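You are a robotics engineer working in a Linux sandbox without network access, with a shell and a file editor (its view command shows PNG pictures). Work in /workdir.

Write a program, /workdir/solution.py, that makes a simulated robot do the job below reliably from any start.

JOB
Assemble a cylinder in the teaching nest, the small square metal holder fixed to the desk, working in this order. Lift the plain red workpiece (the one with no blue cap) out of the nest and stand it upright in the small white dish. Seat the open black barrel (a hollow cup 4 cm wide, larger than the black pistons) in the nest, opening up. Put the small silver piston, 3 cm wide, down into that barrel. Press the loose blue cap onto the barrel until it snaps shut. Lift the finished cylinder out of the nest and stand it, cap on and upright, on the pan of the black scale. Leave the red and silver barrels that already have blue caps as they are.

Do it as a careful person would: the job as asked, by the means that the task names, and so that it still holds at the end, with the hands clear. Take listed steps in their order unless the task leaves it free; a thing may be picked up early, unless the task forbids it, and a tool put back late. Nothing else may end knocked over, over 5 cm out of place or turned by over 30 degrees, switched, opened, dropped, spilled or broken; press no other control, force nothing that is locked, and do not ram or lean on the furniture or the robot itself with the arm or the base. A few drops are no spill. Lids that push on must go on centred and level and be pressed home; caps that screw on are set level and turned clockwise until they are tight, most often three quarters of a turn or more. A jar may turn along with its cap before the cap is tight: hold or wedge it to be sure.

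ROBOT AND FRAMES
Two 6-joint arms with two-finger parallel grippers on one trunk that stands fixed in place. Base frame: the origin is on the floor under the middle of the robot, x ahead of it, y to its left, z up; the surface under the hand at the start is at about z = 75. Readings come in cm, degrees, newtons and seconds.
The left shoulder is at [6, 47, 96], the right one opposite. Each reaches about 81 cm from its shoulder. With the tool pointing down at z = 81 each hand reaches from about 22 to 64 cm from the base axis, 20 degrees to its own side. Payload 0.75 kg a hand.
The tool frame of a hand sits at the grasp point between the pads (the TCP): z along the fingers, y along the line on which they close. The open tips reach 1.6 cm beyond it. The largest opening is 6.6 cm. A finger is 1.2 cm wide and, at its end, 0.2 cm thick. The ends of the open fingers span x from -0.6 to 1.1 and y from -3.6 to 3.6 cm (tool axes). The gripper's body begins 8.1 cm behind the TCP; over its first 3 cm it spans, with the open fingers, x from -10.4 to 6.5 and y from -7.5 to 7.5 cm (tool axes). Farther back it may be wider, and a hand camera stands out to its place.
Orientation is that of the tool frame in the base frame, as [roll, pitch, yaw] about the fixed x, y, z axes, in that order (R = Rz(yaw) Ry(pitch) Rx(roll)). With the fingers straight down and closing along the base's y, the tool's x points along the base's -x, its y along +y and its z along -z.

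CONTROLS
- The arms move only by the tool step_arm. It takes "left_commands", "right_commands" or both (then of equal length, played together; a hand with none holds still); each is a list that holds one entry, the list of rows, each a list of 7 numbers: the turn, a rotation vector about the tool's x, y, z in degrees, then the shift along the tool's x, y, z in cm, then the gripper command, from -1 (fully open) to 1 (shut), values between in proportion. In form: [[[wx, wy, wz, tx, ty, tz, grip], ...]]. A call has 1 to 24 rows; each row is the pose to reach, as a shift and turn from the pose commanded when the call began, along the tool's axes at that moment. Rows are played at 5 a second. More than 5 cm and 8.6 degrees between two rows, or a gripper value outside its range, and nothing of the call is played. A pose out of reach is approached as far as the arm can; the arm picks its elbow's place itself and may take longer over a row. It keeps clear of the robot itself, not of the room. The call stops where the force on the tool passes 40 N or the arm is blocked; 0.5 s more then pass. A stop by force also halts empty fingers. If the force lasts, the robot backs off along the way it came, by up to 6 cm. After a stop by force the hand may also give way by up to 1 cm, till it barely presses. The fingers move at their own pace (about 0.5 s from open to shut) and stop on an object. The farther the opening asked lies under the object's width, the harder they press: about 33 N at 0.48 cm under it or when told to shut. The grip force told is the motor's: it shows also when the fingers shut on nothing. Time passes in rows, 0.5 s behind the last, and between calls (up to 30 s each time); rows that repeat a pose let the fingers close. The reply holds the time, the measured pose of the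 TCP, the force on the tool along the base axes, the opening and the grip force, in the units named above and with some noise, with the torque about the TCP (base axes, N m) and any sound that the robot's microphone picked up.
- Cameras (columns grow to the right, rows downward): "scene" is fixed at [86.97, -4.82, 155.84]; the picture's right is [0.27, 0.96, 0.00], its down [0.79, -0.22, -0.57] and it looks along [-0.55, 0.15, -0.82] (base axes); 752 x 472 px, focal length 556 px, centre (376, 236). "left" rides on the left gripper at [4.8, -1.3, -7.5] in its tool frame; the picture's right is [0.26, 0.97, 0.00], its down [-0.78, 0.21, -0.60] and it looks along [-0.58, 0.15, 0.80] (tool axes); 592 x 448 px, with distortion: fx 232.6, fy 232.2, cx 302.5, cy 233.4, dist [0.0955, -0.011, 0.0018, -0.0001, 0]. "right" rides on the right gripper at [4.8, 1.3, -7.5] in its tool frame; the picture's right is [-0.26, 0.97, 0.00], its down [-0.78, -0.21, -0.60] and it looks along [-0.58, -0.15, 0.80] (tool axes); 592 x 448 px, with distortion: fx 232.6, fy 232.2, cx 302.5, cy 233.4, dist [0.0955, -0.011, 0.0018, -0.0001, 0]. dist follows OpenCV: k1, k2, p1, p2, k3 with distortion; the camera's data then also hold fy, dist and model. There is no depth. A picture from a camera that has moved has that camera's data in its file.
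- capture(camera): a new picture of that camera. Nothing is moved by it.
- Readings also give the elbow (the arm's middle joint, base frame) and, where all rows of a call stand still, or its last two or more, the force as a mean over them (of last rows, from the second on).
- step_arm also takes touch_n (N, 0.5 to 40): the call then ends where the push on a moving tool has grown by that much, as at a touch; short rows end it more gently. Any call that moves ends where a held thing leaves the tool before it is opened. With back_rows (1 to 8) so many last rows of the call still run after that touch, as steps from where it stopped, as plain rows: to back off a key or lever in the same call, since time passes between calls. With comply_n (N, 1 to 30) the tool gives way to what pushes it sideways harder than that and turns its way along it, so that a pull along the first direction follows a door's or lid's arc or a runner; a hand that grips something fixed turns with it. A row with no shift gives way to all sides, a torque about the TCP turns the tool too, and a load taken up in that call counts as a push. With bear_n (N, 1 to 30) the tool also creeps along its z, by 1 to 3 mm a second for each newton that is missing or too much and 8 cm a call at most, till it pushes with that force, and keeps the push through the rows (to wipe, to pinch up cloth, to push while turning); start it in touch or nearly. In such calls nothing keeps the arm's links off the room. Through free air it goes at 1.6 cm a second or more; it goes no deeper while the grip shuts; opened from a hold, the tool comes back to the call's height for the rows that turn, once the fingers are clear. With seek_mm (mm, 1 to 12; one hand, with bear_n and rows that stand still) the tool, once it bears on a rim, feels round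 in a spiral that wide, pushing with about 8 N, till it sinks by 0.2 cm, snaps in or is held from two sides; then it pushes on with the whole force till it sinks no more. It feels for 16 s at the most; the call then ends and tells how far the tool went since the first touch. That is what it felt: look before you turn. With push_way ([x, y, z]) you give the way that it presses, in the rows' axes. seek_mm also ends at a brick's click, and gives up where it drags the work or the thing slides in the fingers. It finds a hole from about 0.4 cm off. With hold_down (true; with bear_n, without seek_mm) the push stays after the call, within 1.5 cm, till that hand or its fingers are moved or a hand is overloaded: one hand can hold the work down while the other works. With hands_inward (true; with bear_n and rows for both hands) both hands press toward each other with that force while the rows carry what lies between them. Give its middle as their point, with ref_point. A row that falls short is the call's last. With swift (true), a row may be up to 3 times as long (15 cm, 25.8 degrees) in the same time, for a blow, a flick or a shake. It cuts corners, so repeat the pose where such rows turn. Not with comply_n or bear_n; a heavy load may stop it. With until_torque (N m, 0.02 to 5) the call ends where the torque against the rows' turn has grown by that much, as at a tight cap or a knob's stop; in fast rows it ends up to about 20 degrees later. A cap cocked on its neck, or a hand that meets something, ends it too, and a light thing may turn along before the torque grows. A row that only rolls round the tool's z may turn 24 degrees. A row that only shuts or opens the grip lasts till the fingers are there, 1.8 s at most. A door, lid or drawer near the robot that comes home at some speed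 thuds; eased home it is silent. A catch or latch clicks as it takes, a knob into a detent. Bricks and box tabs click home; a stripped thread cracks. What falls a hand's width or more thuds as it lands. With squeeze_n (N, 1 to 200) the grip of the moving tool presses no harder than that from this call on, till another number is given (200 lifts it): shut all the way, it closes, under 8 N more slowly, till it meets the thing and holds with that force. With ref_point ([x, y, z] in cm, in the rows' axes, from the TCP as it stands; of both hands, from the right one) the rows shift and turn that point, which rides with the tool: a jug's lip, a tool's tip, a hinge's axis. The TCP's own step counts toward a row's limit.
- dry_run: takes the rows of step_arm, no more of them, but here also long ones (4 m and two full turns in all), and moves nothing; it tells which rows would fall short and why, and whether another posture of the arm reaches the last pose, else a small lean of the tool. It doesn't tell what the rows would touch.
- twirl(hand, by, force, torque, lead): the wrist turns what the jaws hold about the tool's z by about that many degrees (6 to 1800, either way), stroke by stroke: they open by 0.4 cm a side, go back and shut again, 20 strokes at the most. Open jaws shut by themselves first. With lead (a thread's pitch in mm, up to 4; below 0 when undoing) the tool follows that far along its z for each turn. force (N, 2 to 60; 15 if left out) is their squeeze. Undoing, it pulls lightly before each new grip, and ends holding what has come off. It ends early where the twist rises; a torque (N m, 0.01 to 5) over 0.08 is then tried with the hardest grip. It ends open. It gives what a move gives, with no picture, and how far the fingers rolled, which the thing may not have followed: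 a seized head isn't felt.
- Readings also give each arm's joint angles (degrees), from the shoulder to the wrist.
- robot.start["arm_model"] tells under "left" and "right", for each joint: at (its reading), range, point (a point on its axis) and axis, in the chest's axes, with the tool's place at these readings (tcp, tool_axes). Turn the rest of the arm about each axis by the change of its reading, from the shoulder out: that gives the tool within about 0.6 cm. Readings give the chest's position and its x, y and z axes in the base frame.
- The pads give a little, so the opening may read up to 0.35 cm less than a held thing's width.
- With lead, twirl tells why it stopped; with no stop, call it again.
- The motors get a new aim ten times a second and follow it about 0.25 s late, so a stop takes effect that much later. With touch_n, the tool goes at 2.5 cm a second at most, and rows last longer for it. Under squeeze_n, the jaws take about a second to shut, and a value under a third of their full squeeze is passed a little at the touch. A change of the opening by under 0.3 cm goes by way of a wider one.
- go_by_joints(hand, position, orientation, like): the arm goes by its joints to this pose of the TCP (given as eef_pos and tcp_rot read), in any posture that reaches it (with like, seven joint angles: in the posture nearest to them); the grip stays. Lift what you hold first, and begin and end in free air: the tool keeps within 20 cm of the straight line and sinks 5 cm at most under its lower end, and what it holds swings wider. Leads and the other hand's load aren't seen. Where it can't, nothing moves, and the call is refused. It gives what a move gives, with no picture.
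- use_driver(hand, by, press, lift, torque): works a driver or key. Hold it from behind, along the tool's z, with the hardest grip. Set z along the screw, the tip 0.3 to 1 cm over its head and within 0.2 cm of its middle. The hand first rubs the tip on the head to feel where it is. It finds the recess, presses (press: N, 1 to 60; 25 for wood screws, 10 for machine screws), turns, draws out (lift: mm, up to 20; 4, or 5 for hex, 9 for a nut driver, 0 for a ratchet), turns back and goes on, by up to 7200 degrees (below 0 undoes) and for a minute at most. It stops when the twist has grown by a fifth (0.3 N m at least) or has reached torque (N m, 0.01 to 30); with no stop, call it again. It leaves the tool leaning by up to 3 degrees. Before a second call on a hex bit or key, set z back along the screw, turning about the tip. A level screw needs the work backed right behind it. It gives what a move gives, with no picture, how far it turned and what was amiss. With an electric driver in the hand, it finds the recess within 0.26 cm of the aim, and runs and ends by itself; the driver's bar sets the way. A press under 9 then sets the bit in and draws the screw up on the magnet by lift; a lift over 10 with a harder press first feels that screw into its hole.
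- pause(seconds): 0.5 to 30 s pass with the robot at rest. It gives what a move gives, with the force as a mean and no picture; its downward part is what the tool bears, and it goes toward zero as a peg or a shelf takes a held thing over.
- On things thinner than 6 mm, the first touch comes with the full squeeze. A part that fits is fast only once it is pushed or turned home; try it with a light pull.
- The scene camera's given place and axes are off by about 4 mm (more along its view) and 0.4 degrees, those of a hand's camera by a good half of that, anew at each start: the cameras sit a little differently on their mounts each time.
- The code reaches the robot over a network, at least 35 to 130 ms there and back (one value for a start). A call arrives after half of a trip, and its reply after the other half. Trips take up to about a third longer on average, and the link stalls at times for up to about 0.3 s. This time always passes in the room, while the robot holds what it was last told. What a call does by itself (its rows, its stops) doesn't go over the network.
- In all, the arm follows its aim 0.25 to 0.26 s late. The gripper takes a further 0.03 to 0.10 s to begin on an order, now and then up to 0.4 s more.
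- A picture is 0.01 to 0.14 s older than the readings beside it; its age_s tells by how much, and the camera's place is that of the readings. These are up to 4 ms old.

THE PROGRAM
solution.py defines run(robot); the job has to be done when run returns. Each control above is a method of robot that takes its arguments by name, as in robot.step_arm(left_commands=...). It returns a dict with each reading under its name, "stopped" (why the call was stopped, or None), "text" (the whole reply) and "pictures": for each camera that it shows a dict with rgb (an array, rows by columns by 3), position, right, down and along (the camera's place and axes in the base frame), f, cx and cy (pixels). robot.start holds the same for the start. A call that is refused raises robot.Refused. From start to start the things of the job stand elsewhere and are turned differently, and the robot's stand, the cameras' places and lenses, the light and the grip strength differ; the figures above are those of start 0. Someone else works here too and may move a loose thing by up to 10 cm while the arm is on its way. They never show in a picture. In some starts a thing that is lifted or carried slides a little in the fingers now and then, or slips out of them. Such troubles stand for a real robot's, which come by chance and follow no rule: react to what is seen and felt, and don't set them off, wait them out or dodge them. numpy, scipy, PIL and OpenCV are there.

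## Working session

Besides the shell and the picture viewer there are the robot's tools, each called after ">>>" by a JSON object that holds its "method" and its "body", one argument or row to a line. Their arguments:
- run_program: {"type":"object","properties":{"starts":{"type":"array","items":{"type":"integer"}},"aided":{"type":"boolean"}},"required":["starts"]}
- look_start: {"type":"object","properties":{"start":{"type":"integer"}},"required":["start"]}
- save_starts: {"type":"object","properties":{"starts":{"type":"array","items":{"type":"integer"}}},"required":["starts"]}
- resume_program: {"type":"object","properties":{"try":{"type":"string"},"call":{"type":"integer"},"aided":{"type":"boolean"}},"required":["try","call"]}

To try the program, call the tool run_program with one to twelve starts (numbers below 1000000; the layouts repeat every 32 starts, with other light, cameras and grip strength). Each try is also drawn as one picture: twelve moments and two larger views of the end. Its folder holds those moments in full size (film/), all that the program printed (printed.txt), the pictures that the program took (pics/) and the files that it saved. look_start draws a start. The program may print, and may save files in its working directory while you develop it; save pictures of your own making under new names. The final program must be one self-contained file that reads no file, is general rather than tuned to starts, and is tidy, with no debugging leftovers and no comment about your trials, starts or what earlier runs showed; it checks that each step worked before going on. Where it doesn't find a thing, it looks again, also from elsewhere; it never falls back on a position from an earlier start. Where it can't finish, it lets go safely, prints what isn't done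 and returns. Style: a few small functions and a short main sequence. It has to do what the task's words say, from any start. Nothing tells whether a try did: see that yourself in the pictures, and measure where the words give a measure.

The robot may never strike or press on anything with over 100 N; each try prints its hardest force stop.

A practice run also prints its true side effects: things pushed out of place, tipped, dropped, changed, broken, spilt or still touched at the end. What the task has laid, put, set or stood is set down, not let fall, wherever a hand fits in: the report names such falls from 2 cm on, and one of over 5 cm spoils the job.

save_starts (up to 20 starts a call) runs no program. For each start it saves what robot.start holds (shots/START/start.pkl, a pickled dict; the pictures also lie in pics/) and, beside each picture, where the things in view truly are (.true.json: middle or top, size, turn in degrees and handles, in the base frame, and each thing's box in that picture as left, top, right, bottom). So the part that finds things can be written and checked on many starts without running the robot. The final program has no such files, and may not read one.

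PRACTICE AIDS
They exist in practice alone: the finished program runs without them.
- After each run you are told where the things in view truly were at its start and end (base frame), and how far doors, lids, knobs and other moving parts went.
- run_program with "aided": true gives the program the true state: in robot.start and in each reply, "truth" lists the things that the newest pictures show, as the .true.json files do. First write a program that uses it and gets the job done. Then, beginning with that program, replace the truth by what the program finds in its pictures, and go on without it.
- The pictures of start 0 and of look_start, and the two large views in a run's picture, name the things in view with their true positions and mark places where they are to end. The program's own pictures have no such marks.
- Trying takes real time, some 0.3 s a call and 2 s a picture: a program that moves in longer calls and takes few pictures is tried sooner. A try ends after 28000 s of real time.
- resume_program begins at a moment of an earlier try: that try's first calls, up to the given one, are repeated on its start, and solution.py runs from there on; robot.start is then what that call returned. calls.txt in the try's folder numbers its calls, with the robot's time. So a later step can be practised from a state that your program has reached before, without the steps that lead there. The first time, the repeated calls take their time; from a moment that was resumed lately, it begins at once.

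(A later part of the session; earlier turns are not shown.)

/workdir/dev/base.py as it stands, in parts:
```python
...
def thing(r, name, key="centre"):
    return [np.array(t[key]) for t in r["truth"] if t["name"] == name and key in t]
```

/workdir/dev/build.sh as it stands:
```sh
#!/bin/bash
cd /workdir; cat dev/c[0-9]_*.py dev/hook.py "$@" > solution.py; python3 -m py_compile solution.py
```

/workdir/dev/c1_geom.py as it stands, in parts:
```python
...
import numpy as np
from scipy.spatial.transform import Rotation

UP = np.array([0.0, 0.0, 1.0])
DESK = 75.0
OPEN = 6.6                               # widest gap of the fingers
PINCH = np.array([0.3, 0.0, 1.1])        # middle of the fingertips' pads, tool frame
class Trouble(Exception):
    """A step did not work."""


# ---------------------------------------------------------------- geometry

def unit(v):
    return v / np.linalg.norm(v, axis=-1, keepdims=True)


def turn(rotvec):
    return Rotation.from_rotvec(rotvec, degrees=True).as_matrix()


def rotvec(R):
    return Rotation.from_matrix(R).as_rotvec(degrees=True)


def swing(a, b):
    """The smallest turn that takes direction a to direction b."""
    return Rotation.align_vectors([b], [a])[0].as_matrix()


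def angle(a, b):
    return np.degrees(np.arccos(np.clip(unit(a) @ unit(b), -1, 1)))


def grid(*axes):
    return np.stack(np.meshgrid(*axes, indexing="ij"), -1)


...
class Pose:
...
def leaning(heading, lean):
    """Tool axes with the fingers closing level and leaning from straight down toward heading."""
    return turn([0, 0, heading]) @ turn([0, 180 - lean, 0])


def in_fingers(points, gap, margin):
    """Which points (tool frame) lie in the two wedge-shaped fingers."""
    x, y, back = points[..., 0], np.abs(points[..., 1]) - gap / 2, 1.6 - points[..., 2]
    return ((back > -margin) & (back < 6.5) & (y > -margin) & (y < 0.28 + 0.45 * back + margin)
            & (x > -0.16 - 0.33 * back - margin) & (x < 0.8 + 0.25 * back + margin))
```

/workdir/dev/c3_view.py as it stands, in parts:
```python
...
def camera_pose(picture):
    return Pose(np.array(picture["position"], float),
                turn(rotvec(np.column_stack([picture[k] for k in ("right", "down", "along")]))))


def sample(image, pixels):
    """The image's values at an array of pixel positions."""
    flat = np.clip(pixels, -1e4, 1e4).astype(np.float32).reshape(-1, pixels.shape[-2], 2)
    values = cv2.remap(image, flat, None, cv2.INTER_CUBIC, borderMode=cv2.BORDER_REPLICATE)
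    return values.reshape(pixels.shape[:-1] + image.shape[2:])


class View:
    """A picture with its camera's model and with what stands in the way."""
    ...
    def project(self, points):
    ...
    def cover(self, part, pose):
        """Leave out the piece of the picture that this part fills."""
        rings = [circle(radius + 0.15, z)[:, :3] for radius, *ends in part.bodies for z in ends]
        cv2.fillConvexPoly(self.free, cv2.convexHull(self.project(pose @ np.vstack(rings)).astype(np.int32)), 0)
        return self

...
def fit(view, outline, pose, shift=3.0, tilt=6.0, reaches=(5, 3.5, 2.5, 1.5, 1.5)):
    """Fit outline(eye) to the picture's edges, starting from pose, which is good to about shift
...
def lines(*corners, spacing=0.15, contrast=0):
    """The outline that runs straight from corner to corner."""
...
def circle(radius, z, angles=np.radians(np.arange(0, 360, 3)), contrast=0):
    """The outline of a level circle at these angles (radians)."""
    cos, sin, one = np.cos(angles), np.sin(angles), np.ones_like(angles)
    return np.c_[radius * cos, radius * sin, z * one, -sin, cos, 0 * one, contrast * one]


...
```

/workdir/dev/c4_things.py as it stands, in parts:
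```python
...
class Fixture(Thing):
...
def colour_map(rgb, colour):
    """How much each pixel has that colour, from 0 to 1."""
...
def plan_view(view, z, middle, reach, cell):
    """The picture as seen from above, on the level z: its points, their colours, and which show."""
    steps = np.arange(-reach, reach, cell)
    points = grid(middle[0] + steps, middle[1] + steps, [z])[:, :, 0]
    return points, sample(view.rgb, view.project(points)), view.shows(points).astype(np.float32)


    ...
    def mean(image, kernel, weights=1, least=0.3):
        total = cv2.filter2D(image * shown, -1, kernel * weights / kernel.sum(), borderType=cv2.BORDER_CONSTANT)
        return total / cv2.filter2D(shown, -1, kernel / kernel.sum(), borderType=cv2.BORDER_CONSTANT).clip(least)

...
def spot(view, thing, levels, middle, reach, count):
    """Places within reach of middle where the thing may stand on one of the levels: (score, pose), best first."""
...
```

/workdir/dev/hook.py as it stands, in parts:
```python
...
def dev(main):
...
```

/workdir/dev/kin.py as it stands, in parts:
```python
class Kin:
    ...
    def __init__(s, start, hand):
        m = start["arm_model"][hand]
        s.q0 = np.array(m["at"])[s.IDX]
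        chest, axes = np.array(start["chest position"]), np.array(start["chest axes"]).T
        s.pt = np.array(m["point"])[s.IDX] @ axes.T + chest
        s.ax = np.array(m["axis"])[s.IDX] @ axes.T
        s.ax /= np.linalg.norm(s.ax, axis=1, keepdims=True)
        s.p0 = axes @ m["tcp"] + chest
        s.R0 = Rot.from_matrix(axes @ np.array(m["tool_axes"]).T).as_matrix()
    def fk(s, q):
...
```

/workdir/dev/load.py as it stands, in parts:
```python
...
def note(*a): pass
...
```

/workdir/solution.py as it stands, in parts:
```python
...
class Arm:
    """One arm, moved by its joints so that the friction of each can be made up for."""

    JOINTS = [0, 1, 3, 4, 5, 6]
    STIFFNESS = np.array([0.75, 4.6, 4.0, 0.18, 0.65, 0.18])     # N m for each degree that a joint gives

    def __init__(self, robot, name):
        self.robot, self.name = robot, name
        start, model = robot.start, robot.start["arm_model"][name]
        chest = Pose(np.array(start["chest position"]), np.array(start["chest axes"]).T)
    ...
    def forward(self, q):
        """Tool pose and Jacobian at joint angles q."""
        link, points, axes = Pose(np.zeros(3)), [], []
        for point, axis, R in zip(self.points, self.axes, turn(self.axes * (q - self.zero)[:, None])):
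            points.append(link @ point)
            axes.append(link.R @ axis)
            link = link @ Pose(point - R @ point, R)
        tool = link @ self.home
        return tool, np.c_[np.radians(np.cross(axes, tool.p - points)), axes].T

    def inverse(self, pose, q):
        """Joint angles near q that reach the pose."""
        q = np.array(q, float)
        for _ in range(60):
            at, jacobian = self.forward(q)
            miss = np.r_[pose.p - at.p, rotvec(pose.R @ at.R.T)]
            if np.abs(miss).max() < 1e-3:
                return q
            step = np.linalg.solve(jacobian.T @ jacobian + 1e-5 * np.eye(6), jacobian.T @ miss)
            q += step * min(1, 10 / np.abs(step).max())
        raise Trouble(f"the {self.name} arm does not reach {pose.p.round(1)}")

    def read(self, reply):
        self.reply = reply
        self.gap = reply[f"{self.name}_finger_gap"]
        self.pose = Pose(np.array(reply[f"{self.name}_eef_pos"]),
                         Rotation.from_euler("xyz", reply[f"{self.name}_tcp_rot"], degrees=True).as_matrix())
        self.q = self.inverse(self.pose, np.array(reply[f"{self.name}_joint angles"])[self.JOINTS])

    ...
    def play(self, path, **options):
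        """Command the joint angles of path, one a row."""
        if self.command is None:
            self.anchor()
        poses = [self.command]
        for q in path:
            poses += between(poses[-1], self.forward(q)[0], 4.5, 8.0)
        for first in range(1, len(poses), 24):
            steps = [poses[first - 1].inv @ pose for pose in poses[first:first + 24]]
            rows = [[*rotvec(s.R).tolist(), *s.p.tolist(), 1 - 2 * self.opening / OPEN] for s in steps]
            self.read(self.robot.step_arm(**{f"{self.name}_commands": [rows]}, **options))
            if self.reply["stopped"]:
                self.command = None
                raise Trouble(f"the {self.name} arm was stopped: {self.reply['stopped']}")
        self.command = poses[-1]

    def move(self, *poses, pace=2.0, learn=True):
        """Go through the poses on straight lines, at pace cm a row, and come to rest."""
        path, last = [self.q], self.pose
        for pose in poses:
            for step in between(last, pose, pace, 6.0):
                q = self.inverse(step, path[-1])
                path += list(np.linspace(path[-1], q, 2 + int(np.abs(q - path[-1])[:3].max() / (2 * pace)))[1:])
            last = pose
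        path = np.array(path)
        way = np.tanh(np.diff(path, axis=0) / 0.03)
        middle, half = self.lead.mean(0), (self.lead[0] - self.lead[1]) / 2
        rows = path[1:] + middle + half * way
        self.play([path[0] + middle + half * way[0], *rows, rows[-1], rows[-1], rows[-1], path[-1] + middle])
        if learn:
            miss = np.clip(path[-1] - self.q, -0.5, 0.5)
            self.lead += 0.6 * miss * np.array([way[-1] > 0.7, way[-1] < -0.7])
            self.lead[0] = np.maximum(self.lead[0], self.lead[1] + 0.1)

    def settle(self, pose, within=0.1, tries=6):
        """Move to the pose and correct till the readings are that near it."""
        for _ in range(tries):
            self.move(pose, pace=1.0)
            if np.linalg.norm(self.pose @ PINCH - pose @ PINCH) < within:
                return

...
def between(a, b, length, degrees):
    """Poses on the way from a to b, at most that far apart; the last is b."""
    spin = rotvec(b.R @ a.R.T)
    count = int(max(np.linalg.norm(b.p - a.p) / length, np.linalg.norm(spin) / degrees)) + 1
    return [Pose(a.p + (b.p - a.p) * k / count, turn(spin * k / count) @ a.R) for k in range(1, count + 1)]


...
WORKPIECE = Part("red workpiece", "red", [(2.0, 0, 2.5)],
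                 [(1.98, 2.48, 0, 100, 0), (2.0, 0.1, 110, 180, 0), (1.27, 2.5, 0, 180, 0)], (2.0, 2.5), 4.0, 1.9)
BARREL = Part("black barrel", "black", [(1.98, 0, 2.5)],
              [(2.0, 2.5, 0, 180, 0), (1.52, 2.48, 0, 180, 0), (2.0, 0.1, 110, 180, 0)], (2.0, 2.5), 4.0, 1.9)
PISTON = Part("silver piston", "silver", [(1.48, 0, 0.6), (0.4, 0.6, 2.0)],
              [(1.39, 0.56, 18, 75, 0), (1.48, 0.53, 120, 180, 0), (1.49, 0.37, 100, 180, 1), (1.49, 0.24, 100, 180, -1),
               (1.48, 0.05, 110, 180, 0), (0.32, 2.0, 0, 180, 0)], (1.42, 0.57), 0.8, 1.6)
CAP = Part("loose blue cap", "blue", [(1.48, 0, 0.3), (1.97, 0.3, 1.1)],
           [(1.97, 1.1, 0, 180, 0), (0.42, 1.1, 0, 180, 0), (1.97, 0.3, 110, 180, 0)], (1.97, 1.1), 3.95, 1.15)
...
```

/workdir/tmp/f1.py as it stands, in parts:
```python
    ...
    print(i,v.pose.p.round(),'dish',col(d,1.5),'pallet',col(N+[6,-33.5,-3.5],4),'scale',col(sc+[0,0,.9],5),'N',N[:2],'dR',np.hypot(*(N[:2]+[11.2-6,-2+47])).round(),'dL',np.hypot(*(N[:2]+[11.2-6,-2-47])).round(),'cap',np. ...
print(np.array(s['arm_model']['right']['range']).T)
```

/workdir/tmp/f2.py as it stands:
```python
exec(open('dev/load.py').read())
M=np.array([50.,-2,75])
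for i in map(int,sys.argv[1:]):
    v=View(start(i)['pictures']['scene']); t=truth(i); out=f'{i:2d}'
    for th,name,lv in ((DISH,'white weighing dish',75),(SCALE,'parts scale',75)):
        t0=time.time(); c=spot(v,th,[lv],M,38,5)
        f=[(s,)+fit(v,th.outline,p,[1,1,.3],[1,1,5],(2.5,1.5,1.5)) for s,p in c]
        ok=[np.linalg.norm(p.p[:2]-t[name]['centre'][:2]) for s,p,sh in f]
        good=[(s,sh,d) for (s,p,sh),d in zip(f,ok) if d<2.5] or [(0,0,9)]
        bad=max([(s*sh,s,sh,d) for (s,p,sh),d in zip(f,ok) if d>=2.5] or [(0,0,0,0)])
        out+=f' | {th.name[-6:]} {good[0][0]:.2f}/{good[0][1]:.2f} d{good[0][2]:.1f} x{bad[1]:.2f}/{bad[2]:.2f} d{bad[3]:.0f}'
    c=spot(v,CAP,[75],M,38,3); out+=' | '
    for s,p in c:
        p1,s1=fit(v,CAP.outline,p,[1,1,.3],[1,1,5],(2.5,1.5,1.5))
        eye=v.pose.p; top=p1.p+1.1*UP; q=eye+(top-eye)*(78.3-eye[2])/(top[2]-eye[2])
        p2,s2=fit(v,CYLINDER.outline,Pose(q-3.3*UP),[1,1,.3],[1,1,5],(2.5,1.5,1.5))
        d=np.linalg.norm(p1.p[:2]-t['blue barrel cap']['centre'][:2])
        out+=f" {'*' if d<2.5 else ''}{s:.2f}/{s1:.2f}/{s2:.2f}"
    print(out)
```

```bash
cd /workdir && cat > dev/c2_arm.py <<'E'


# ---------------------------------------------------------------- arms

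class Arm:
    """One arm, moved by its joints so that the friction of each can be made up for."""

    JOINTS = [0, 1, 3, 4, 5, 6]
    # Degrees by which each joint's command must lead it, to turn it forward and backward.
    LEAD = np.array([[0.15, -0.3, 0.1, 0.2, 0.15, 0.25], [-0.15, -2.7, -0.6, -0.2, -0.5, -0.2]])
    STIFFNESS = np.array([0.75, 4.6, 4.0, 0.18, 1.3, 0.18])     # N m for each degree that a joint gives

    def __init__(self, robot, name):
        self.robot, self.name = robot, name
        start, model = robot.start, robot.start["arm_model"][name]
        chest = Pose(np.array(start["chest position"]), np.array(start["chest axes"]).T)
        self.zero = np.array(model["at"])[self.JOINTS]
        self.limits = np.array(model["range"])[self.JOINTS].T
        self.points = chest @ np.array(model["point"])[self.JOINTS]
        self.axes = unit(np.array(model["axis"])[self.JOINTS] @ chest.R.T)
        self.home = Pose(chest @ model["tcp"], turn(rotvec(chest.R @ np.array(model["tool_axes"]).T)))
        self.shoulder = self.points[1]
        self.skew = Pose(np.zeros(3))       # the tool as it truly stands, in the axes of its reading
        self.lead, self.opening, self.command, self.heard = self.LEAD.copy(), OPEN, None, ""
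        self.read(start)

    def forward(self, q):
        """Tool pose and Jacobian at joint angles q."""
        link, points, axes = Pose(np.zeros(3)), [], []
        for point, axis, R in zip(self.points, self.axes, turn(self.axes * (q - self.zero)[:, None])):
            points.append(link @ point)
            axes.append(link.R @ axis)
            link = link @ Pose(point - R @ point, R)
        tool = link @ self.home @ self.skew
        return tool, np.c_[np.radians(np.cross(axes, tool.p - points)), axes].T

    def inverse(self, pose, q):
        """Joint angles near q that reach the pose."""
        q = np.array(q, float)
        for _ in range(60):
            at, jacobian = self.forward(q)
            miss = np.r_[pose.p - at.p, rotvec(pose.R @ at.R.T)]
            if np.abs(miss).max() < 1e-3:
                return q
            step = np.linalg.solve(jacobian.T @ jacobian + 1e-5 * np.eye(6), jacobian.T @ miss)
            q += step * min(1, 20 / np.abs(step).max())
        raise Trouble(f"the {self.name} arm does not reach {pose.p.round(1)}")

    def posture(self, pose):
        """The joint angles for a pose, with the wrist bent the way it is at the start."""
        q = self.inverse(pose, self.zero)
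        if q[4] < 0:
            q = q * [1, 1, 1, 1, -1, 1] + [0, 0, 0, 180, 0, 180]
        return self.inverse(pose, (q + 180) % 360 - 180)

    def read(self, reply):
        self.gap = reply[f"{self.name}_finger_gap"]
        self.heard += str(reply.get("heard", ""))
        R = Rotation.from_euler("xyz", reply[f"{self.name}_tcp_rot"], degrees=True).as_matrix()
        self.pose = Pose(np.array(reply[f"{self.name}_eef_pos"]), R) @ self.skew
        self.q = self.inverse(self.pose, np.array(reply[f"{self.name}_joint angles"])[self.JOINTS])

    def anchor(self):
        """Command the arm to stay where it is, so that the commanded pose is known."""
        pose = self.forward(self.q + self.lead.mean(0))[0] @ self.skew.inv
        self.read(self.robot.go_by_joints(
            hand=self.name, position=pose.p.tolist(), like=np.insert(self.q, 2, 0).tolist(),
            orientation=Rotation.from_matrix(pose.R).as_euler("xyz", degrees=True).tolist()))
        self.command = pose

    def play(self, path):
        """Command the joint angles of path, one a row."""
        if self.command is None:
            self.anchor()
        poses = [self.command]
        for q in path:
            poses += between(poses[-1], self.forward(q)[0] @ self.skew.inv, 4.5, 8.0)
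        for first in range(1, len(poses), 24):
            steps = [poses[first - 1].inv @ pose for pose in poses[first:first + 24]]
            rows = [[*rotvec(s.R).tolist(), *s.p.tolist(), 1 - 2 * self.opening / OPEN] for s in steps]
            self.command = None
            reply = self.robot.step_arm(**{f"{self.name}_commands": [rows]})
            self.read(reply)
            if reply["stopped"]:
                raise Trouble(f"the {self.name} arm was stopped: {reply['stopped']}")
        self.command = poses[-1]

    def move(self, *poses, pace=2.0, free=True):
        """Go through the poses on straight lines, at pace cm a row, and come to rest."""
        path, last = [self.q], self.pose
        for pose in poses:
            for step in between(last, pose, pace, 6.0):
                q = self.inverse(step, path[-1])
                strides = np.abs(q - path[-1]) / np.repeat([2 * pace, 8], 3)
                path += list(np.linspace(path[-1], q, 2 + int(strides.max()))[1:])
            last = pose
        path = np.array(path)
        way = np.tanh(np.diff(path, axis=0) / 0.03)
        middle, half = self.lead.mean(0), (self.lead[0] - self.lead[1]) / 2
        rows = path[1:] + middle + half * way
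        self.play([path[0] + middle + half * way[0], *rows, rows[-1], rows[-1], rows[-1], path[-1] + middle])
        if free:
            self.lead += 0.6 * np.clip(path[-1] - self.q, -0.5, 0.5) * np.array([way[-1] > 0.7, way[-1] < -0.7])
            self.lead = self.lead.clip(self.LEAD - 1, self.LEAD + 1)
            self.lead[0] = np.maximum(self.lead[0], self.lead[1] + 0.1)

    def settle(self, pose, within):
        """Move to the pose and correct till the readings are that near it."""
        for _ in range(8):
            self.move(pose, pace=1.0)
            if np.linalg.norm(self.pose @ PINCH - pose @ PINCH) < within:
                return

    def travel(self, pose):
        """Rise above the things on the desk, swing over by the joints, and come down to the pose."""
        def high(p):
            return p + UP * max(0, CRUISE - p.p[2])

        first, last = self.inverse(high(self.pose), self.q), self.posture(high(pose))
        path = np.linspace(first, last, 2 + int(np.abs(last - first).max() / 5))
        self.move(*[high(self.forward(q)[0]) for q in path], pose, pace=2.5)

    def grip(self, opening):
        """Let the arm rest, then move the fingers."""
        for self.opening in (self.opening, opening):
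            self.play([self.q + self.lead.mean(0)] * 3)

    def press(self, point, force):
        """Push down with about that force at the point, which rests on something firm."""
        jacobian = self.forward(self.q)[1]
        lever = np.cross(point - self.pose.p, -UP)
        torques = force / 100 * (jacobian[3:].T @ lever - np.degrees(jacobian[2]))
        rest = self.q + self.lead.mean(0)
        self.play([rest + share * torques / self.STIFFNESS for share in (0.3, 0.6, 1, 1, 1, 1)])


def between(a, b, length, degrees):
    """Poses on the way from a to b, at most that far apart; the last is b."""
    spin = rotvec(b.R @ a.R.T)
    count = int(max(np.linalg.norm(b.p - a.p) / length, np.linalg.norm(spin) / degrees)) + 1
    return [Pose(a.p + (b.p - a.p) * k / count, turn(spin * k / count) @ a.R) for k in range(1, count + 1)]
E
python3 - <<'E'
s=open('/workdir/dev/c1_geom.py').read()
s=s.replace("OPEN = 6.6 ","CRUISE = 87.5                            # least height of a travelling hand\nOPEN = 6.6 ")
s=s.replace("from scipy.spatial.transform","from scipy.spatial import cKDTree\nfrom scipy.spatial.transform")
open('/workdir/dev/c1_geom.py','w').write(s)
E
cat > dev/c5_hand.py <<'E'


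# ---------------------------------------------------------------- hands

FINGERTIPS = np.vstack([lines(*np.array(corners) * [1, side, 1], spacing=0.1) for side in (1, -1) for corners in (
    [[-1.08, 3.555, -0.9], [-0.16, 3.3, 1.6], [0.8, 3.3, 1.6]], [[0.8, 3.576, 1.6], [1.19, 4.472, -0.4]])])


def grasp(part, foot, R):
    """The pose of a tool with axes R that grips the part standing on the point foot."""
    return Pose(foot + part.pinch * UP - R @ PINCH, R)


def hover(tool):
    """From above and a little behind a tool pose, the camera sees what lies under it."""
    return tool + 5 * UP + 2 * np.cross(UP, tool.R[:, 1])


class Hand(Arm):
    """An arm that picks parts up and sets them down, guided by its own camera."""

    def __init__(self, robot, name):
        super().__init__(robot, name)
        picture = robot.start["pictures"][name]
        self.mount = self.eye = self.pose.inv @ camera_pose(picture)        # as given, and as it is
        self.backdrop, self.calibrated = picture["rgb"], 0
        self.part = self.held = self.source = None      # what it holds, how, and where it took it

    def look(self):
        """A view from the hand's camera; it also renews the tool's pose."""
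        picture = self.robot.capture(camera=self.name)["pictures"][self.name]
        self.pose = camera_pose(picture) @ self.mount.inv @ self.skew
        self.q = self.inverse(self.pose, self.q)
        if self.gap > OPEN - 0.1 and self.calibrated < 0.9:
            self.calibrate(picture)
        view = View(picture, self.pose @ self.eye, self.pose, self.gap)
        return self.check_held(view) if self.part else view

    def calibrate(self, picture):
        """Find from the open fingertips how far the camera sits off its given place."""
        self.backdrop = np.maximum(self.backdrop, picture["rgb"])
        view = View({**picture, "rgb": self.backdrop}, self.mount)
        points, tangents = FINGERTIPS[:, :3], FINGERTIPS[:, 3:6]
        along = unit(view.project(points + 0.01 * tangents) - view.project(points))
        outward = 2 * along[:, ::-1] * [1, -1] * np.sign(points[:, 1:2])
        shifts = grid(*[np.arange(-0.8, 0.81, 0.08)] * 3).reshape(-1, 1, 3)
        pixels, light = view.project(points + shifts), np.log(view.rgb.max(2) + 0.1)
        steps = np.clip(sample(light, pixels + outward) - sample(light, pixels - outward), -0.7, 0.7)
        guess = Pose(shifts[np.argmax(np.abs(steps.mean(1))), 0])
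        fingers, share = fit(view, lambda eye: FINGERTIPS, guess, 0.5, 0.05, (3, 2, 1.5))
        note(self.name, "calibrate", -fingers.p, share)
        if share > max(0.6, self.calibrated):
            self.eye, self.calibrated = self.mount + -fingers.p, share

    def level(self, pose):
        """Correct the tool's skew by a thing that stands upright. Returns its corrected pose."""
        seen = self.pose.inv @ pose
        skew = rotvec(self.skew.R @ self.pose.R.T @ swing(pose.axis, UP) @ self.pose.R)
        self.skew = Pose(np.zeros(3), turn(skew * min(1, 9 / (np.linalg.norm(skew) + 1e-9))))
        self.pose = self.forward(self.q)[0]
        return self.pose @ seen

    def measure(self, thing, expected, reach=4.0):
        """Find the thing near where it is expected."""
        view = self.look()
        places = spot(view, thing, expected.p[2] + np.arange(-1, 1.1, 0.4), expected.p, reach, 12)
        fits = [(*fit(view, thing.outline, pose), score) for score, pose in places]
        pose, share, score = max(fits, key=lambda f: f[1] * f[2] ** 0.5, default=(expected, 0, 0))
        note(self.name, "measure", thing.name, pose.p, np.degrees(pose.axis[:2]), share, score)
        if share < 0.45 or score < 0.3 or angle(pose.axis, UP) > 12 or abs(pose.p[2] - expected.p[2]) > 1.3:
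            raise Missing(thing, expected)
        return self.level(pose)

    def follow(self, thing, last):
        """Measure the thing again after a short move."""
        pose, share = fit(self.look(), thing.outline, last, 0.5, 2.0)
        note(self.name, "follow", thing.name, pose.p, np.degrees(pose.axis[:2]), share, "skew", rotvec(self.skew.R))
        return self.level(pose) if share > 0.5 else self.measure(thing, last, 1.5)

    def check_held(self, view):
        """Measure how the part lies in the fingers now, and leave it out of the view."""
        part, last = self.part, self.pose @ self.held
        if abs(self.gap - part.width + 0.12) > 0.4:
            raise Trouble(f"the {part.name} is not in the fingers")
        pose, share = fit(view, part.outline, last, [0.08, 0.08, 0.5], 3.0)
        if share < 0.65:
            pad = self.pose @ Pose(PINCH)
            guesses = [pad @ Pose(np.zeros(3), turn([0, spin, 0])) @ pad.inv @ last + slide * UP
                       for spin in (0, -12, 12, -24, 24) for slide in (0, -0.4, -0.8)]
            other, best = max((fit(view, part.outline, guess, 0.5) for guess in guesses), key=lambda f: f[1])
            if best > share + 0.08:
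                pose, share = other, best
        note(self.name, "held", (self.pose.inv @ pose).p, (self.pose.inv @ pose).axis, share, self.gap)
        if share < 0.4:
            raise Trouble(f"the {part.name} lies askew in the fingers")
        self.held = self.pose.inv @ pose
        return view.cover(part, pose)

    def carrying(self, point, R):
        """The tool pose, with axes near R, in which the held part stands upright on the point."""
        R = swing(R @ self.held.axis, UP) @ R
        return Pose(point - R @ self.held.p, R)

    def pick(self, part, expected, R):
        self.travel(hover(grasp(part, expected.p, R)))
        pose = self.measure(part, expected)
        self.opening = part.width + 1.6
        for height, within in ((3.2, 0.4), (1.2, 0.25)):
            self.settle(grasp(part, pose.p + height * UP, R), within)
            pose = self.follow(part, pose)
        self.settle(grasp(part, pose.p, R), 0.12)
        pose = self.follow(part, pose)
        if np.linalg.norm(self.pose @ PINCH - pose @ (part.pinch * UP)) > 0.3:
            self.settle(grasp(part, pose.p, R), 0.12)
        held = self.pose.inv @ pose
        note("grasp", self.pose @ PINCH - pose @ (part.pinch * UP), held.p)
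        self.part, self.held, self.source = part, held + [0, -(held @ (part.pinch * UP))[1], 0], (pose.p, R)
        self.grip(0)
        self.move(self.pose + 3 * UP, pace=0.8)
        self.look()

    def bring(self, base, expected, R):
        """Carry the held part to just over the base thing's seat. Returns that point."""
        self.travel(hover(self.carrying(expected @ base.seat, R)))
        pose = self.measure(base, expected)
        for height, within in ((3.5, 0.4), (2.2, 0.15)):
            self.settle(self.carrying(pose @ base.seat + height * UP, R), within)
            pose = self.follow(base, pose)
        return pose @ base.seat

    def lower(self, point, R, depth):
        """Lower the held part toward that far under the point. Returns how high over it it stays."""
        self.move(self.carrying(point - depth * UP, R), pace=0.35, free=False)
        note("lower", depth, (self.pose @ self.held).p - point)
        return (self.pose @ self.held).p[2] - point[2]

    def set_down(self, point, R):
        """Lower the held part till it bears on what lies at the point, and let go."""
        self.settle(self.carrying(point + 1.5 * UP, R), 0.15)
        self.look()
        for depth in (0.7, 1.3, 1.9, 2.5):
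            height = self.lower(point, R, depth)
            if height + depth > 0.45:
                break
        if height > 0.7 and self.source:
            raise Trouble(f"the {self.part.name} does not go down")
        self.release()

    def release(self):
        """Open the fingers a little and draw them up."""
        opening = self.part.width + min(1.2, 0.6 * self.part.width)
        self.part = None
        self.grip(opening)
        self.move(self.pose + 3 * UP, pace=0.6)

    def withdraw(self):
        """Put back what the hand still holds and leave the work."""
        if self.part and self.gap > 0.3:
            (point, R), self.source = self.source, None
            self.travel(self.carrying(point + 3 * UP, R))
            self.set_down(point, R)
        self.part = None
        side = np.sign(self.shoulder[1])
        self.travel(Pose(self.shoulder + [29, -13 * side, 2], leaning(-24 * side, 0)))
        self.grip(OPEN)
E
cat > dev/c6_job.py <<'E'


# ---------------------------------------------------------------- the job

@dataclass
class Site:
    """Where a thing was seen, and what stands around it."""
    thing: Thing
    pose: Pose
    obstacles: cKDTree


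def hand_points(gap):
    """Points (tool frame) of the fingers, the camera and the rails."""
    space = grid(np.arange(-2.2, 2.5, 0.6), np.arange(-6.6, 6.7, 0.6), np.arange(1.5, -5, -0.8)).reshape(-1, 3)
    camera = grid(np.arange(3.5, 6.6), np.arange(-3, 3.1), [-7.5, -9, -11]).reshape(-1, 3)
    rails = grid([-3.5, -0.5, 2.5], [-7.5, -6, 6, 7.5], [-8.1]).reshape(-1, 3)
    return np.vstack([space[in_fingers(space, gap, 0.1)], camera, rails])


def best_turn(hand, part, foot, obstacles, lean):
    """The easiest way to turn the hand for gripping the part there: (cost, tool axes)."""
    way, options = foot - hand.shoulder, [(np.inf, None)]
    points = hand_points(part.width + 1.6)
    for aside in range(-75, 76, 15):
        tool = grasp(part, foot, leaning(np.degrees(np.arctan2(way[1], way[0])) + aside, lean))
        stretch = np.linalg.norm(tool @ [0, 0, -20] + 3 * UP - hand.shoulder)
        if 20 < stretch < 59:
            q = hand.posture(tool)
            if np.all((q > hand.limits[0] + 8) & (q < hand.limits[1] - 8)):
                crowding = ((1.3 - obstacles.query(tool @ points)[0]).clip(0) ** 2).sum()
                bad = max(0, stretch - 53) / 2, max(0, 32 - q[4]) / 7, aside / 50, lean / 30
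                options.append((crowding + np.sum(np.square(bad)), tool.R))
    return min(options, key=lambda option: option[0])


class Job:
    def __init__(self, robot):
        self.robot, self.hands = robot, [Hand(robot, "left"), Hand(robot, "right")]
        self.nest = None
        self.refuted = []

    def views(self):
        """Fresh views of the desk: from the scene camera, then from the hands at several places."""
        yield View(self.robot.capture(camera="scene")["pictures"]["scene"])
        for inward, distance in ((50, 46), (20, 46), (55, 30), (20, 32)):
            for hand in self.hands:
                R = leaning(-inward * np.sign(hand.shoulder[1]), 5)
                hand.travel(Pose(hand.shoulder + distance * np.cross(R[:, 1], UP), R))
                view = hand.look()
                hand.withdraw()
                yield view

    def sightings(self, view, thing):
        """Where the view shows the thing, the likeliest first."""
        areas = [(DESK + 0.2, np.array([48, -2, DESK]), 40)] if self.nest else []
        if isinstance(thing, Part):
            height = NEST.seat[2] + (2.3 if thing in (PISTON, CAP) else 0)
            areas.append((DESK + height, self.nest.p, 3) if self.nest else (DESK + height, np.array([48, -2, DESK]), 40))
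        found = []
        for level, middle, reach in areas:
            for score, pose in spot(view, thing, [level], middle, reach, 6):
                pose, share = fit(view, thing.outline, pose, [1, 1, 0.5], [2, 2, 5], (2.5, 1.5, 1.5))
                refuted = any(other is thing and np.linalg.norm(p - pose.p) < 2 for other, p in self.refuted)
                if score ** 2 * share > 0.22 and not refuted:
                    found.append((score ** 2 * share + (reach < 40) + 3 * kinship(view, thing, pose), pose))
        note("sight", thing.name, [(round(float(q), 2), p.p.round(1).tolist()) for q, p in found])
        return [pose for quality, pose in sorted(found, key=lambda f: -f[0])]

    def find(self, thing):
        for view in self.views():
            for pose in self.sightings(view, thing):
                return self.site(view, thing, pose)
        self.refuted = []
        raise Trouble(f"the {thing.name} is not to be seen")

    def site(self, view, thing, pose):
        if isinstance(thing, Part):
            view.cover(thing, pose)
        points, rgb, shown = plan_view(view, DESK + 1.3, pose.p, 14, 0.5)
        tops = 1.8 * shown * (colour_map(rgb, "silver") < 0.5)
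        points, rgb, shown = plan_view(view, DESK + 3.3, pose.p, 14, 0.5)
        tops[shown * colour_map(rgb, "blue") > 0.5] = 3.3
        tops[points[..., 0] < 18.5] = 8.3
        if self.nest and pose.p[2] < DESK + 2 and thing is not NEST:
            distance = np.linalg.norm((points - self.nest.p)[..., :2], axis=-1)
            tops[distance < 4.2], tops[distance < 2.6] = 5.0, 7.1
        solid = [points[tops > z] + (z - 3.3) * UP for z in np.arange(0.3, 8.3, 0.5)]
        return Site(thing, pose, cKDTree(np.vstack(solid)))

    def plan(self, part, *stations):
        """The hand, and its tool axes at each station (foot of the part, obstacles)."""
        options = [(hand, [best_turn(hand, part, *station, lean) for station in stations])
                   for hand in self.hands for lean in range(4, 50, 6)]
        hand, turns = min(options, key=lambda option: sum(cost for cost, R in option[1]))
        if any(R is None for cost, R in turns):
            raise Trouble(f"the {part.name} is out of reach")
        note("plan", part.name, hand.name, [(round(float(c), 1), round(angle(R[:, 2], -UP)), hand.posture(grasp(part, s[0], R)).round().tolist()) for (c, R), s in zip(turns, stations)])
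        return hand, *[R for cost, R in turns]

    def fetch(self, part, base):
        """Pick the part up with a hand that also reaches the base. Returns the hand and its tool axes there."""
        source = self.find(part)
        hand, taking, giving = self.plan(part, (source.pose.p, source.obstacles),
                                         (base.pose @ base.thing.seat, base.obstacles))
        self.busy = hand
        hand.pick(part, source.pose, taking)
        return hand, giving
E
```

```text
(no output)
```

```bash
cd /workdir && python3 - <<'E'
s=open('dev/c5_hand.py').read()
a=s.index('    def release(self)')
s=s[:a]+'''    def offer(self, rim, R):
        """Hold the part just over the barrel's rim, anew and a little elsewhere each time."""
        forward = np.cross(R[:, 1], UP)
        for ahead, aside in ((0, 0), (0, 0), (-0.12, 0), (0.12, 0), (0, 0.12), (0, -0.12), (-0.24, 0), (0.24, 0)):
            aim = rim + ahead * forward + aside * R[:, 1]
            self.settle(self.carrying(aim + 0.45 * UP, R), 0.05)
            note("offer", (self.pose @ self.held).p - aim)
            yield aim
            self.move(self.carrying(rim + 2.2 * UP, R), pace=0.6)
            self.settle(self.carrying(rim + 2.2 * UP, R), 0.15)
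            rim = self.follow(BARREL, Pose(rim - BARREL.seat)) @ BARREL.seat
        raise Trouble(f"the {self.part.name} does not go into the barrel")

    def insert(self, rim, R):
        """Put the held piston down into the barrel, as far as the fingers reach."""
        for aim in self.offer(rim, R):
            if self.lower(aim, R, 0.7) < -0.3 and self.lower(aim, R, 1.5) < -0.8:
                return self.release()

    def press_on(self, rim, R):
        """Set the held cap on the barrel and press till it snaps."""
        for aim in self.offer(rim, R):
            self.heard = ""
            self.lower(aim, R, 0.7)
            for force in (6, 12, 20):
                if "snap" not in self.heard:
                    self.press(aim, force)
                    note("press", force, (self.pose @ self.held).p - aim, self.heard)
            if "snap" in self.heard:
                return self.release()

    def release(self):
        """Open the fingers a little and draw them up."""
        opening = self.part.width + min(1.2, 0.6 * self.part.width)
        self.part = None
        self.grip(opening)
        self.move(self.pose + 3 * UP, pace=0.6)

    def put_back(self):
        """Set what the hand still holds down where it was taken."""
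        if self.part and self.gap > 0.3:
            (point, R), self.source = self.source, None
            self.travel(self.carrying(point + 3 * UP, R))
            self.set_down(point, R)
        self.part = None

    def park(self):
        """Go out of the way of the other arm and of the scene camera."""
        side = np.sign(self.shoulder[1])
        rest = Pose(self.shoulder + [29, -13 * side, 2], leaning(-24 * side, 0))
        if np.linalg.norm(self.pose.p - rest.p) > 2:
            self.travel(rest)
            self.grip(OPEN)
'''
s=s.replace('''        self.settle(self.carrying(point + 1.5 * UP, R), 0.15)
        self.look()
''','''        self.settle(self.carrying(point + 1.5 * UP, R), 0.15)
''')
s=s.replace('''        pose = self.measure(base, expected)
        for height''','''        if base is SCALE:
            self.look()
            return expected @ base.seat
        pose = self.measure(base, expected)
        for height''')
open('dev/c5_hand.py','w').write(s)
s=open('dev/c1_geom.py').read()
s=s.replace('''    """A step did not work."""
''','''    """A step did not work."""


class Missing(Trouble):
    """A thing is not where it seemed to be."""

    def __init__(self, thing, pose):
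        super().__init__(f"the {thing.name} is not at {pose.p.round(1)}")
        self.thing, self.pose = thing, pose
''')
open('dev/c1_geom.py','w').write(s)
E
cat > dev/c6_job.py <<'E'


# ---------------------------------------------------------------- planning

def obstacles(view, middle, nest):
    """Points that fill what stands around the middle, judged by colour."""
    points, rgb, shown = plan_view(view, DESK + 1.3, middle, 14, 0.5)
    tops = 1.8 * shown * (colour_map(rgb, "silver") < 0.5)
    points, rgb, shown = plan_view(view, DESK + 3.3, middle, 14, 0.5)
    tops[shown * colour_map(rgb, "blue") > 0.5] = 3.3
    tops[points[..., 0] < 18.5] = 8.3                   # the robot's platform
    distance = np.linalg.norm((points - nest)[..., :2], axis=-1)
    tops[distance < 4.2], tops[distance < 2.6] = 5.0, 7.1
    return np.vstack([points[tops > z] + (z - 3.3) * UP for z in np.arange(0.3, 8.3, 0.5)])


def hand_points(gap):
    """Points (tool frame) that fill the fingers, the camera and the rails."""
    space = grid(np.arange(-2.2, 2.5, 0.6), np.arange(-6.6, 6.7, 0.6), np.arange(1.5, -5, -0.8)).reshape(-1, 3)
    camera = grid(np.arange(3.5, 6.6), np.arange(-3, 3.1), [-7.5, -9, -11]).reshape(-1, 3)
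    rails = grid([-3.5, -0.5, 2.5], [-7.5, -6, 6, 7.5], [-8.1]).reshape(-1, 3)
    return np.vstack([space[in_fingers(space, gap, 0.1)], camera, rails])


def best_turn(hand, part, foot, around, lean):
    """The easiest way to turn the hand for gripping the part on the point foot: cost, tool axes."""
    way, options = foot - hand.shoulder, [(np.inf, None)]
    points, tree = hand_points(part.width + 1.6), cKDTree(around)
    for aside in range(-75, 76, 15):
        tool = grasp(part, foot, leaning(np.degrees(np.arctan2(way[1], way[0])) + aside, lean))
        stretch = np.linalg.norm(tool @ [0, 0, -20] + 3 * UP - hand.shoulder)
        if 20 < stretch < 59:
            q = hand.posture(tool)
            if np.all((q > hand.limits[0] + 8) & (q < hand.limits[1] - 8)):
                crowding = (1.3 - tree.query(tool @ points)[0]).clip(0)
                strains = max(0, stretch - 53) / 2, max(0, 32 - q[4]) / 7, aside / 50, lean / 30
                options.append((np.sum(np.square([*crowding, *strains])), tool.R))
    return min(options, key=lambda option: option[0])


def plan(hands, part, *stations):
    """The hand best suited to hold the part at all stations (foot, obstacles), and its tool axes at each."""
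    options = [(hand, [best_turn(hand, part, *station, lean) for station in stations])
               for hand in hands for lean in range(4, 50, 6)]
    hand, turns = min(options, key=lambda option: sum(cost for cost, R in option[1]))
    if any(R is None for cost, R in turns):
        raise Trouble(f"the {part.name} is out of reach")
    note("plan", part.name, hand.name, [(round(float(c), 1), round(angle(R[:, 2], -UP)), hand.posture(grasp(part, s[0], R)).round().tolist()) for (c, R), s in zip(turns, stations)])
    return hand, *[R for cost, R in turns]


# ---------------------------------------------------------------- the job

NOTHING = np.zeros((0, 3))


def likelihood(view, thing, pose, score):
    """How sure it is that a spotted thing is there, and how it ranks among others like it."""
    def share(model, start):
        return fit(view, model.outline, start, [1, 1, 0.5], [2, 2, 5], (2.5, 1.5, 1.5))[1]

    own = share(thing, pose)
    if thing is CAP:        # the loose one, rather than one that sits on a barrel
        ray = view.pose.p - pose.p - 1.1 * UP
        return score ** 2 * own, own - share(CYLINDER, pose + 2.2 * (ray / ray[2] - UP))
    return score ** 2 * own, score ** 2 * own


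class Job:
    """The two hands and what is known about the desk."""

    def __init__(self, robot):
        self.robot, self.hands = robot, [Hand(robot, "left"), Hand(robot, "right")]
        self.nest = None        # middle of the nest's floor
        self.refuted = []       # things and places where a close look did not find them
        self.snapped = False

    def clear_for(self, user=None):
        for hand in self.hands:
            if hand is not user:
                hand.park()

    def views(self):
        """Fresh views of the desk: from the scene camera, then from the hands at several places."""
        self.clear_for()
        yield View(self.robot.capture(camera="scene")["pictures"]["scene"])
        for inward, distance in ((50, 46), (20, 46), (55, 30), (20, 32)):
            for hand in self.hands:
                self.clear_for(hand)
                R = leaning(-inward * np.sign(hand.shoulder[1]), 5)
                hand.travel(Pose(hand.shoulder + distance * np.cross(R[:, 1], UP), R))
                yield hand.look()

    def sightings(self, view, thing):
        """Where the view shows the thing, in the nest or else on the desk, the likeliest first."""
        if self.nest is None:
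            areas = [(np.array([48, -2, DESK + NEST.seat[2]]), 40)]
        else:
            areas = [(self.nest + 2.3 * (thing in (PISTON, CAP)) * UP, 2.5), (np.array([48, -2, DESK + 0.2]), 40)]
        for middle, reach in areas[-2 if isinstance(thing, Part) else -1:]:
            places = [(*likelihood(view, thing, pose, score), pose) for score, pose in spot(view, thing, middle[2:], middle, reach, 6)
                      if not any(other is thing and np.linalg.norm(p - pose.p) < 2 for other, p in self.refuted)]
            note("sight", thing.name, [(round(float(a), 2), round(float(b), 2), p.p.round(1).tolist()) for a, b, p in places if a > 0.15])
            yield from (pose for sure, rank, pose in sorted(places, key=lambda place: -place[1]) if sure > 0.22)

    def find(self, thing):
        """The thing's pose and the obstacles around it."""
        for view in self.views():
            for pose in self.sightings(view, thing):
                if pose.p[2] > DESK + 3:
                    return pose, NOTHING
                return pose, obstacles(view.cover(thing, pose) if isinstance(thing, Part) else view, pose.p, self.nest)
        self.refuted = []
        raise Trouble(f"the {thing.name} is not to be seen")

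    def site(self, base):
        """The pose of what a part is put on, and the obstacles around it."""
        if self.nest is None:
            self.nest = self.find(WORKPIECE)[0].p
        if base in (NEST, BARREL):
            return Pose(self.nest - (NEST.seat if base is NEST else np.zeros(3))), NOTHING
        return self.find(base)

    def inspect(self, part, foot):
        """Look from close by whether the part stands on the point foot. Returns its pose in a view."""
        hand, R = plan(self.hands, part, (foot, NOTHING))
        self.clear_for(hand)
        hand.opening = OPEN
        hand.travel(hover(grasp(part, foot, R)))
        pose = hand.measure(part, Pose(foot), 2.5)
        note("inspect", part.name, pose.p - foot)
        if np.linalg.norm((pose.p - foot)[:2]) > 1.5 or abs(pose.p[2] - foot[2]) > 0.9:
            raise Trouble(f"the {part.name} is not in its place")
        return hand, pose

    def confirm(self, part, seat):
        """Raise Trouble unless the part is where its step puts it."""
        if part is PISTON:
            hand, barrel = self.inspect(BARREL, self.nest)
            view = hand.look()
            inside = barrel @ np.vstack([circle(radius, 1.0)[:, :3] for radius in (0.4, 0.7, 1.0)])
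            light = np.percentile(sample(view.rgb, view.project(inside)).mean(1), 60)
            note("piston light", light)
            if light < 0.3:
                raise Trouble("the piston is not in the barrel")
        elif part is CAP:
            if not self.snapped:
                raise Trouble("the cap has not snapped shut")
            self.inspect(CYLINDER, self.nest)
        else:
            self.inspect(part, seat)

    def carry(self, part, base, place):
        """One try at taking the part to the base thing."""
        (site, around), (source, near) = self.site(base), self.find(part)
        self.seat = site @ base.seat
        hand, taking, giving = plan(self.hands, part, (source.p, near), (self.seat, around))
        self.clear_for(hand)
        try:
            hand.pick(part, source, taking)
            self.seat = hand.bring(base, site, giving)
            if base is NEST:
                self.nest = np.r_[self.seat[:2], self.nest[2]]
            place(hand, self.seat, giving)
        finally:
            self.snapped |= part is CAP and "snap" in hand.heard
            hand.put_back()

    def put(self, part, base, place):
        """Take the part to the base thing till it is seen to be there. Returns whether it is."""
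        self.seat = None
        for _ in range(6):
            try:
                self.carry(part, base, place)
            except (Trouble, self.robot.Refused) as trouble:
                print(f"Trying again: {trouble}")
                note("TROUBLE", trouble)
                if isinstance(trouble, Missing):
                    self.refuted.append((trouble.thing, trouble.pose.p))
            try:
                if self.seat is not None:
                    self.confirm(part, self.seat)
                    return True
            except (Trouble, self.robot.Refused) as trouble:
                print(f"Not yet: {trouble}")
                note("NOT YET", trouble)
        return False


STEPS = [("stand the red workpiece in the dish", WORKPIECE, DISH, Hand.set_down),
         ("seat the barrel in the nest", BARREL, NEST, Hand.set_down),
         ("put the piston into the barrel", PISTON, BARREL, Hand.insert),
         ("press the cap onto the barrel", CAP, BARREL, Hand.press_on),
         ("stand the cylinder on the scale", CYLINDER, SCALE, Hand.set_down)]


def run(robot):
    job = Job(robot)
    for number, (task, *step) in enumerate(STEPS):
        if not job.put(*step):
            print("Not done:", "; ".join(task for task, *_ in STEPS[number:]))
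            break
    else:
        print("The cylinder is assembled and stands on the scale.")
    job.clear_for()
E
cat > dev/z_end.py <<'E'
run = dev(run)
E
cat > tmp/g1.py <<'E'
exec(open('dev/load.py').read())
def note(*a): print('   ',*a)
class Fake: Refused=KeyError
for i in map(int,sys.argv[1:]):
    r=Fake(); r.start=start(i); job=Job(r); t0=time.time(); print(i)
    job.views=lambda: iter([View(r.start['pictures']['scene'])])
    note_=note
    for task,part,base,_ in STEPS:
        try:
            note=lambda *a:None
            site,around=job.site(base); source,near=job.find(part) if part is not CYLINDER else (Pose(job.nest),NOTHING)
            note=note_
            plan(job.hands,part,(source.p,near),(site@base.seat,around))
        except Trouble as e: print('   !',e)
    print('   %.0fs'%(time.time()-t0))
E
python3 tmp/g1.py 0 1 4 6 12 16
```

```text
0
    plan red workpiece left [(0.8, 22, [46.0, 47.0, 67.0, -0.0, 45.0, -0.0]), (1.0, 22, [54.0, 33.0, 101.0, -25.0, 30.0, 55.0])]
    plan black barrel right [(1.7, 34, [40.0, 52.0, 67.0, -33.0, 37.0, 59.0]), (1.5, 34, [50.0, 49.0, 66.0, 0.0, 31.0, -0.0])]
    plan silver piston left [(12.6, 46, [37.0, 62.0, 55.0, 36.0, 23.0, -47.0]), (2.7, 46, [55.0, 41.0, 84.0, -61.0, 31.0, 86.0])]
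    plan loose blue cap right [(2.8, 34, [29.0, 57.0, 59.0, 0.0, 30.0, -0.0]), (1.6, 34, [50.0, 47.0, 66.0, 0.0, 33.0, -0.0])]
    plan finished cylinder left [(0.8, 22, [46.0, 47.0, 67.0, -0.0, 45.0, -0.0]), (0.5, 22, [26.0, 40.0, 83.0, -0.0, 35.0, -0.0])]
   11s
1
    plan red workpiece right [(0.5, 16, [43.0, 46.0, 67.0, -0.0, 51.0, -0.0]), (0.3, 16, [56.0, 47.0, 71.0, -0.0, 46.0, -0.0])]
    plan black barrel right [(0.3, 16, [23.0, 44.0, 79.0, -0.0, 42.0, -0.0]), (0.5, 16, [43.0, 46.0, 67.0, -0.0, 51.0, -0.0])]
    plan silver piston right [(3.6, 34, [35.0, 55.0, 62.0, -0.0, 29.0, -0.0]), (1.6, 34, [50.0, 38.0, 82.0, -34.0, 36.0, 61.0])]
    plan loose blue cap right [(1.1, 28, [21.0, 53.0, 65.0, -0.0, 34.0, -0.0]), (0.9, 28, [43.0, 38.0, 82.0, -0.0, 32.0, -0.0])]
    plan finished cylinder left [(4.1, 40, [51.0, 55.0, 58.0, 0.0, 28.0, -0.0]), (2.2, 40, [25.0, 45.0, 81.0, 51.0, 31.0, -77.0])]
   12s
4
    plan red workpiece left [(0.9, 28, [45.0, 45.0, 72.0, -0.0, 35.0, -0.0]), (1.8, 28, [22.0, 24.0, 120.0, 53.0, 29.0, -102.0])]
    plan black barrel right [(1.8, 34, [30.0, 50.0, 71.0, 22.0, 27.0, -35.0]), (2.3, 34, [49.0, 51.0, 62.0, -0.0, 33.0, -0.0])]
   ! the silver piston is out of reach
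    plan loose blue cap right [(3.9, 40, [25.0, 59.0, 58.0, 27.0, 27.0, -39.0]), (2.2, 40, [45.0, 48.0, 67.0, 25.0, 29.0, -37.0])]
    plan finished cylinder left [(1.3, 22, [45.0, 48.0, 63.0, -0.0, 46.0, -0.0]), (0.5, 22, [24.0, 42.0, 79.0, -0.0, 37.0, -0.0])]
   12s
6
    plan red workpiece right [(1.4, 22, [40.0, 48.0, 63.0, 0.0, 47.0, -0.0]), (0.5, 22, [45.0, 41.0, 85.0, 0.0, 32.0, -0.0])]
    plan black barrel right [(0.9, 28, [22.0, 50.0, 69.0, 0.0, 33.0, -0.0]), (0.9, 28, [40.0, 45.0, 71.0, 0.0, 36.0, -0.0])]
    plan silver piston right [(8.3, 40, [32.0, 61.0, 54.0, 0.0, 26.0, -0.0]), (2.1, 40, [48.0, 43.0, 77.0, -43.0, 35.0, 68.0])]
    plan loose blue cap right [(4.5, 34, [19.0, 60.0, 53.0, 0.0, 33.0, -0.0]), (1.4, 34, [37.0, 42.0, 76.0, 20.0, 31.0, -33.0])]
    plan finished cylinder left [(7.6, 46, [53.0, 61.0, 48.0, -28.0, 30.0, 38.0]), (2.7, 46, [23.0, 53.0, 68.0, 55.0, 33.0, -79.0])]
   8s
12
   ! the white dish is not to be seen
    plan black barrel right [(0.3, 16, [33.0, 39.0, 89.0, 0.0, 37.0, -0.0]), (0.5, 16, [51.0, 46.0, 67.0, 0.0, 51.0, -0.0])]
    plan silver piston right [(4.8, 28, [42.0, 56.0, 58.0, 0.0, 38.0, -0.0]), (0.9, 28, [51.0, 37.0, 82.0, 0.0, 33.0, -0.0])]
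    plan loose blue cap right [(0.5, 22, [28.0, 49.0, 71.0, 0.0, 38.0, -0.0]), (0.5, 22, [51.0, 41.0, 75.0, 0.0, 43.0, -0.0])]
    plan finished cylinder left [(0.6, 22, [53.0, 46.0, 69.0, -0.0, 44.0, -0.0]), (0.6, 22, [31.0, 35.0, 92.0, 12.0, 32.0, -27.0])]
   8s
16
    plan red workpiece left [(3.6, 40, [52.0, 53.0, 61.0, -0.0, 26.0, -0.0]), (2.6, 40, [32.0, 27.0, 123.0, 79.0, 35.0, -131.0])]
    plan black barrel right [(4.6, 40, [21.0, 60.0, 55.0, -25.0, 29.0, 36.0]), (2.3, 40, [52.0, 39.0, 89.0, -54.0, 29.0, 81.0])]
    plan silver piston right [(5.1, 28, [36.0, 56.0, 58.0, 0.0, 38.0, -0.0]), (0.9, 28, [44.0, 36.0, 84.0, 0.0, 32.0, -0.0])]
    plan loose blue cap right [(0.9, 28, [21.0, 52.0, 68.0, 0.0, 32.0, -0.0]), (0.9, 28, [44.0, 37.0, 84.0, 0.0, 31.0, -0.0])]
    plan finished cylinder left [(3.6, 40, [52.0, 53.0, 61.0, -0.0, 26.0, -0.0]), (2.1, 40, [41.0, 47.0, 78.0, -49.0, 31.0, 75.0])]
   7s
```

```bash
cd /workdir && sed -i 's/for lean in range(4, 50, 6)/for lean in range(4, 60, 6)/' dev/c6_job.py && python3 tmp/g1.py 4 | grep piston && dev/build.sh dev/z_end.py
```

```text
    plan silver piston left [(48.5, 52, [40.0, 62.0, 58.0, -0.0, 8.0, -0.0]), (3.4, 52, [55.0, 42.0, 85.0, -76.0, 31.0, 101.0])]
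```

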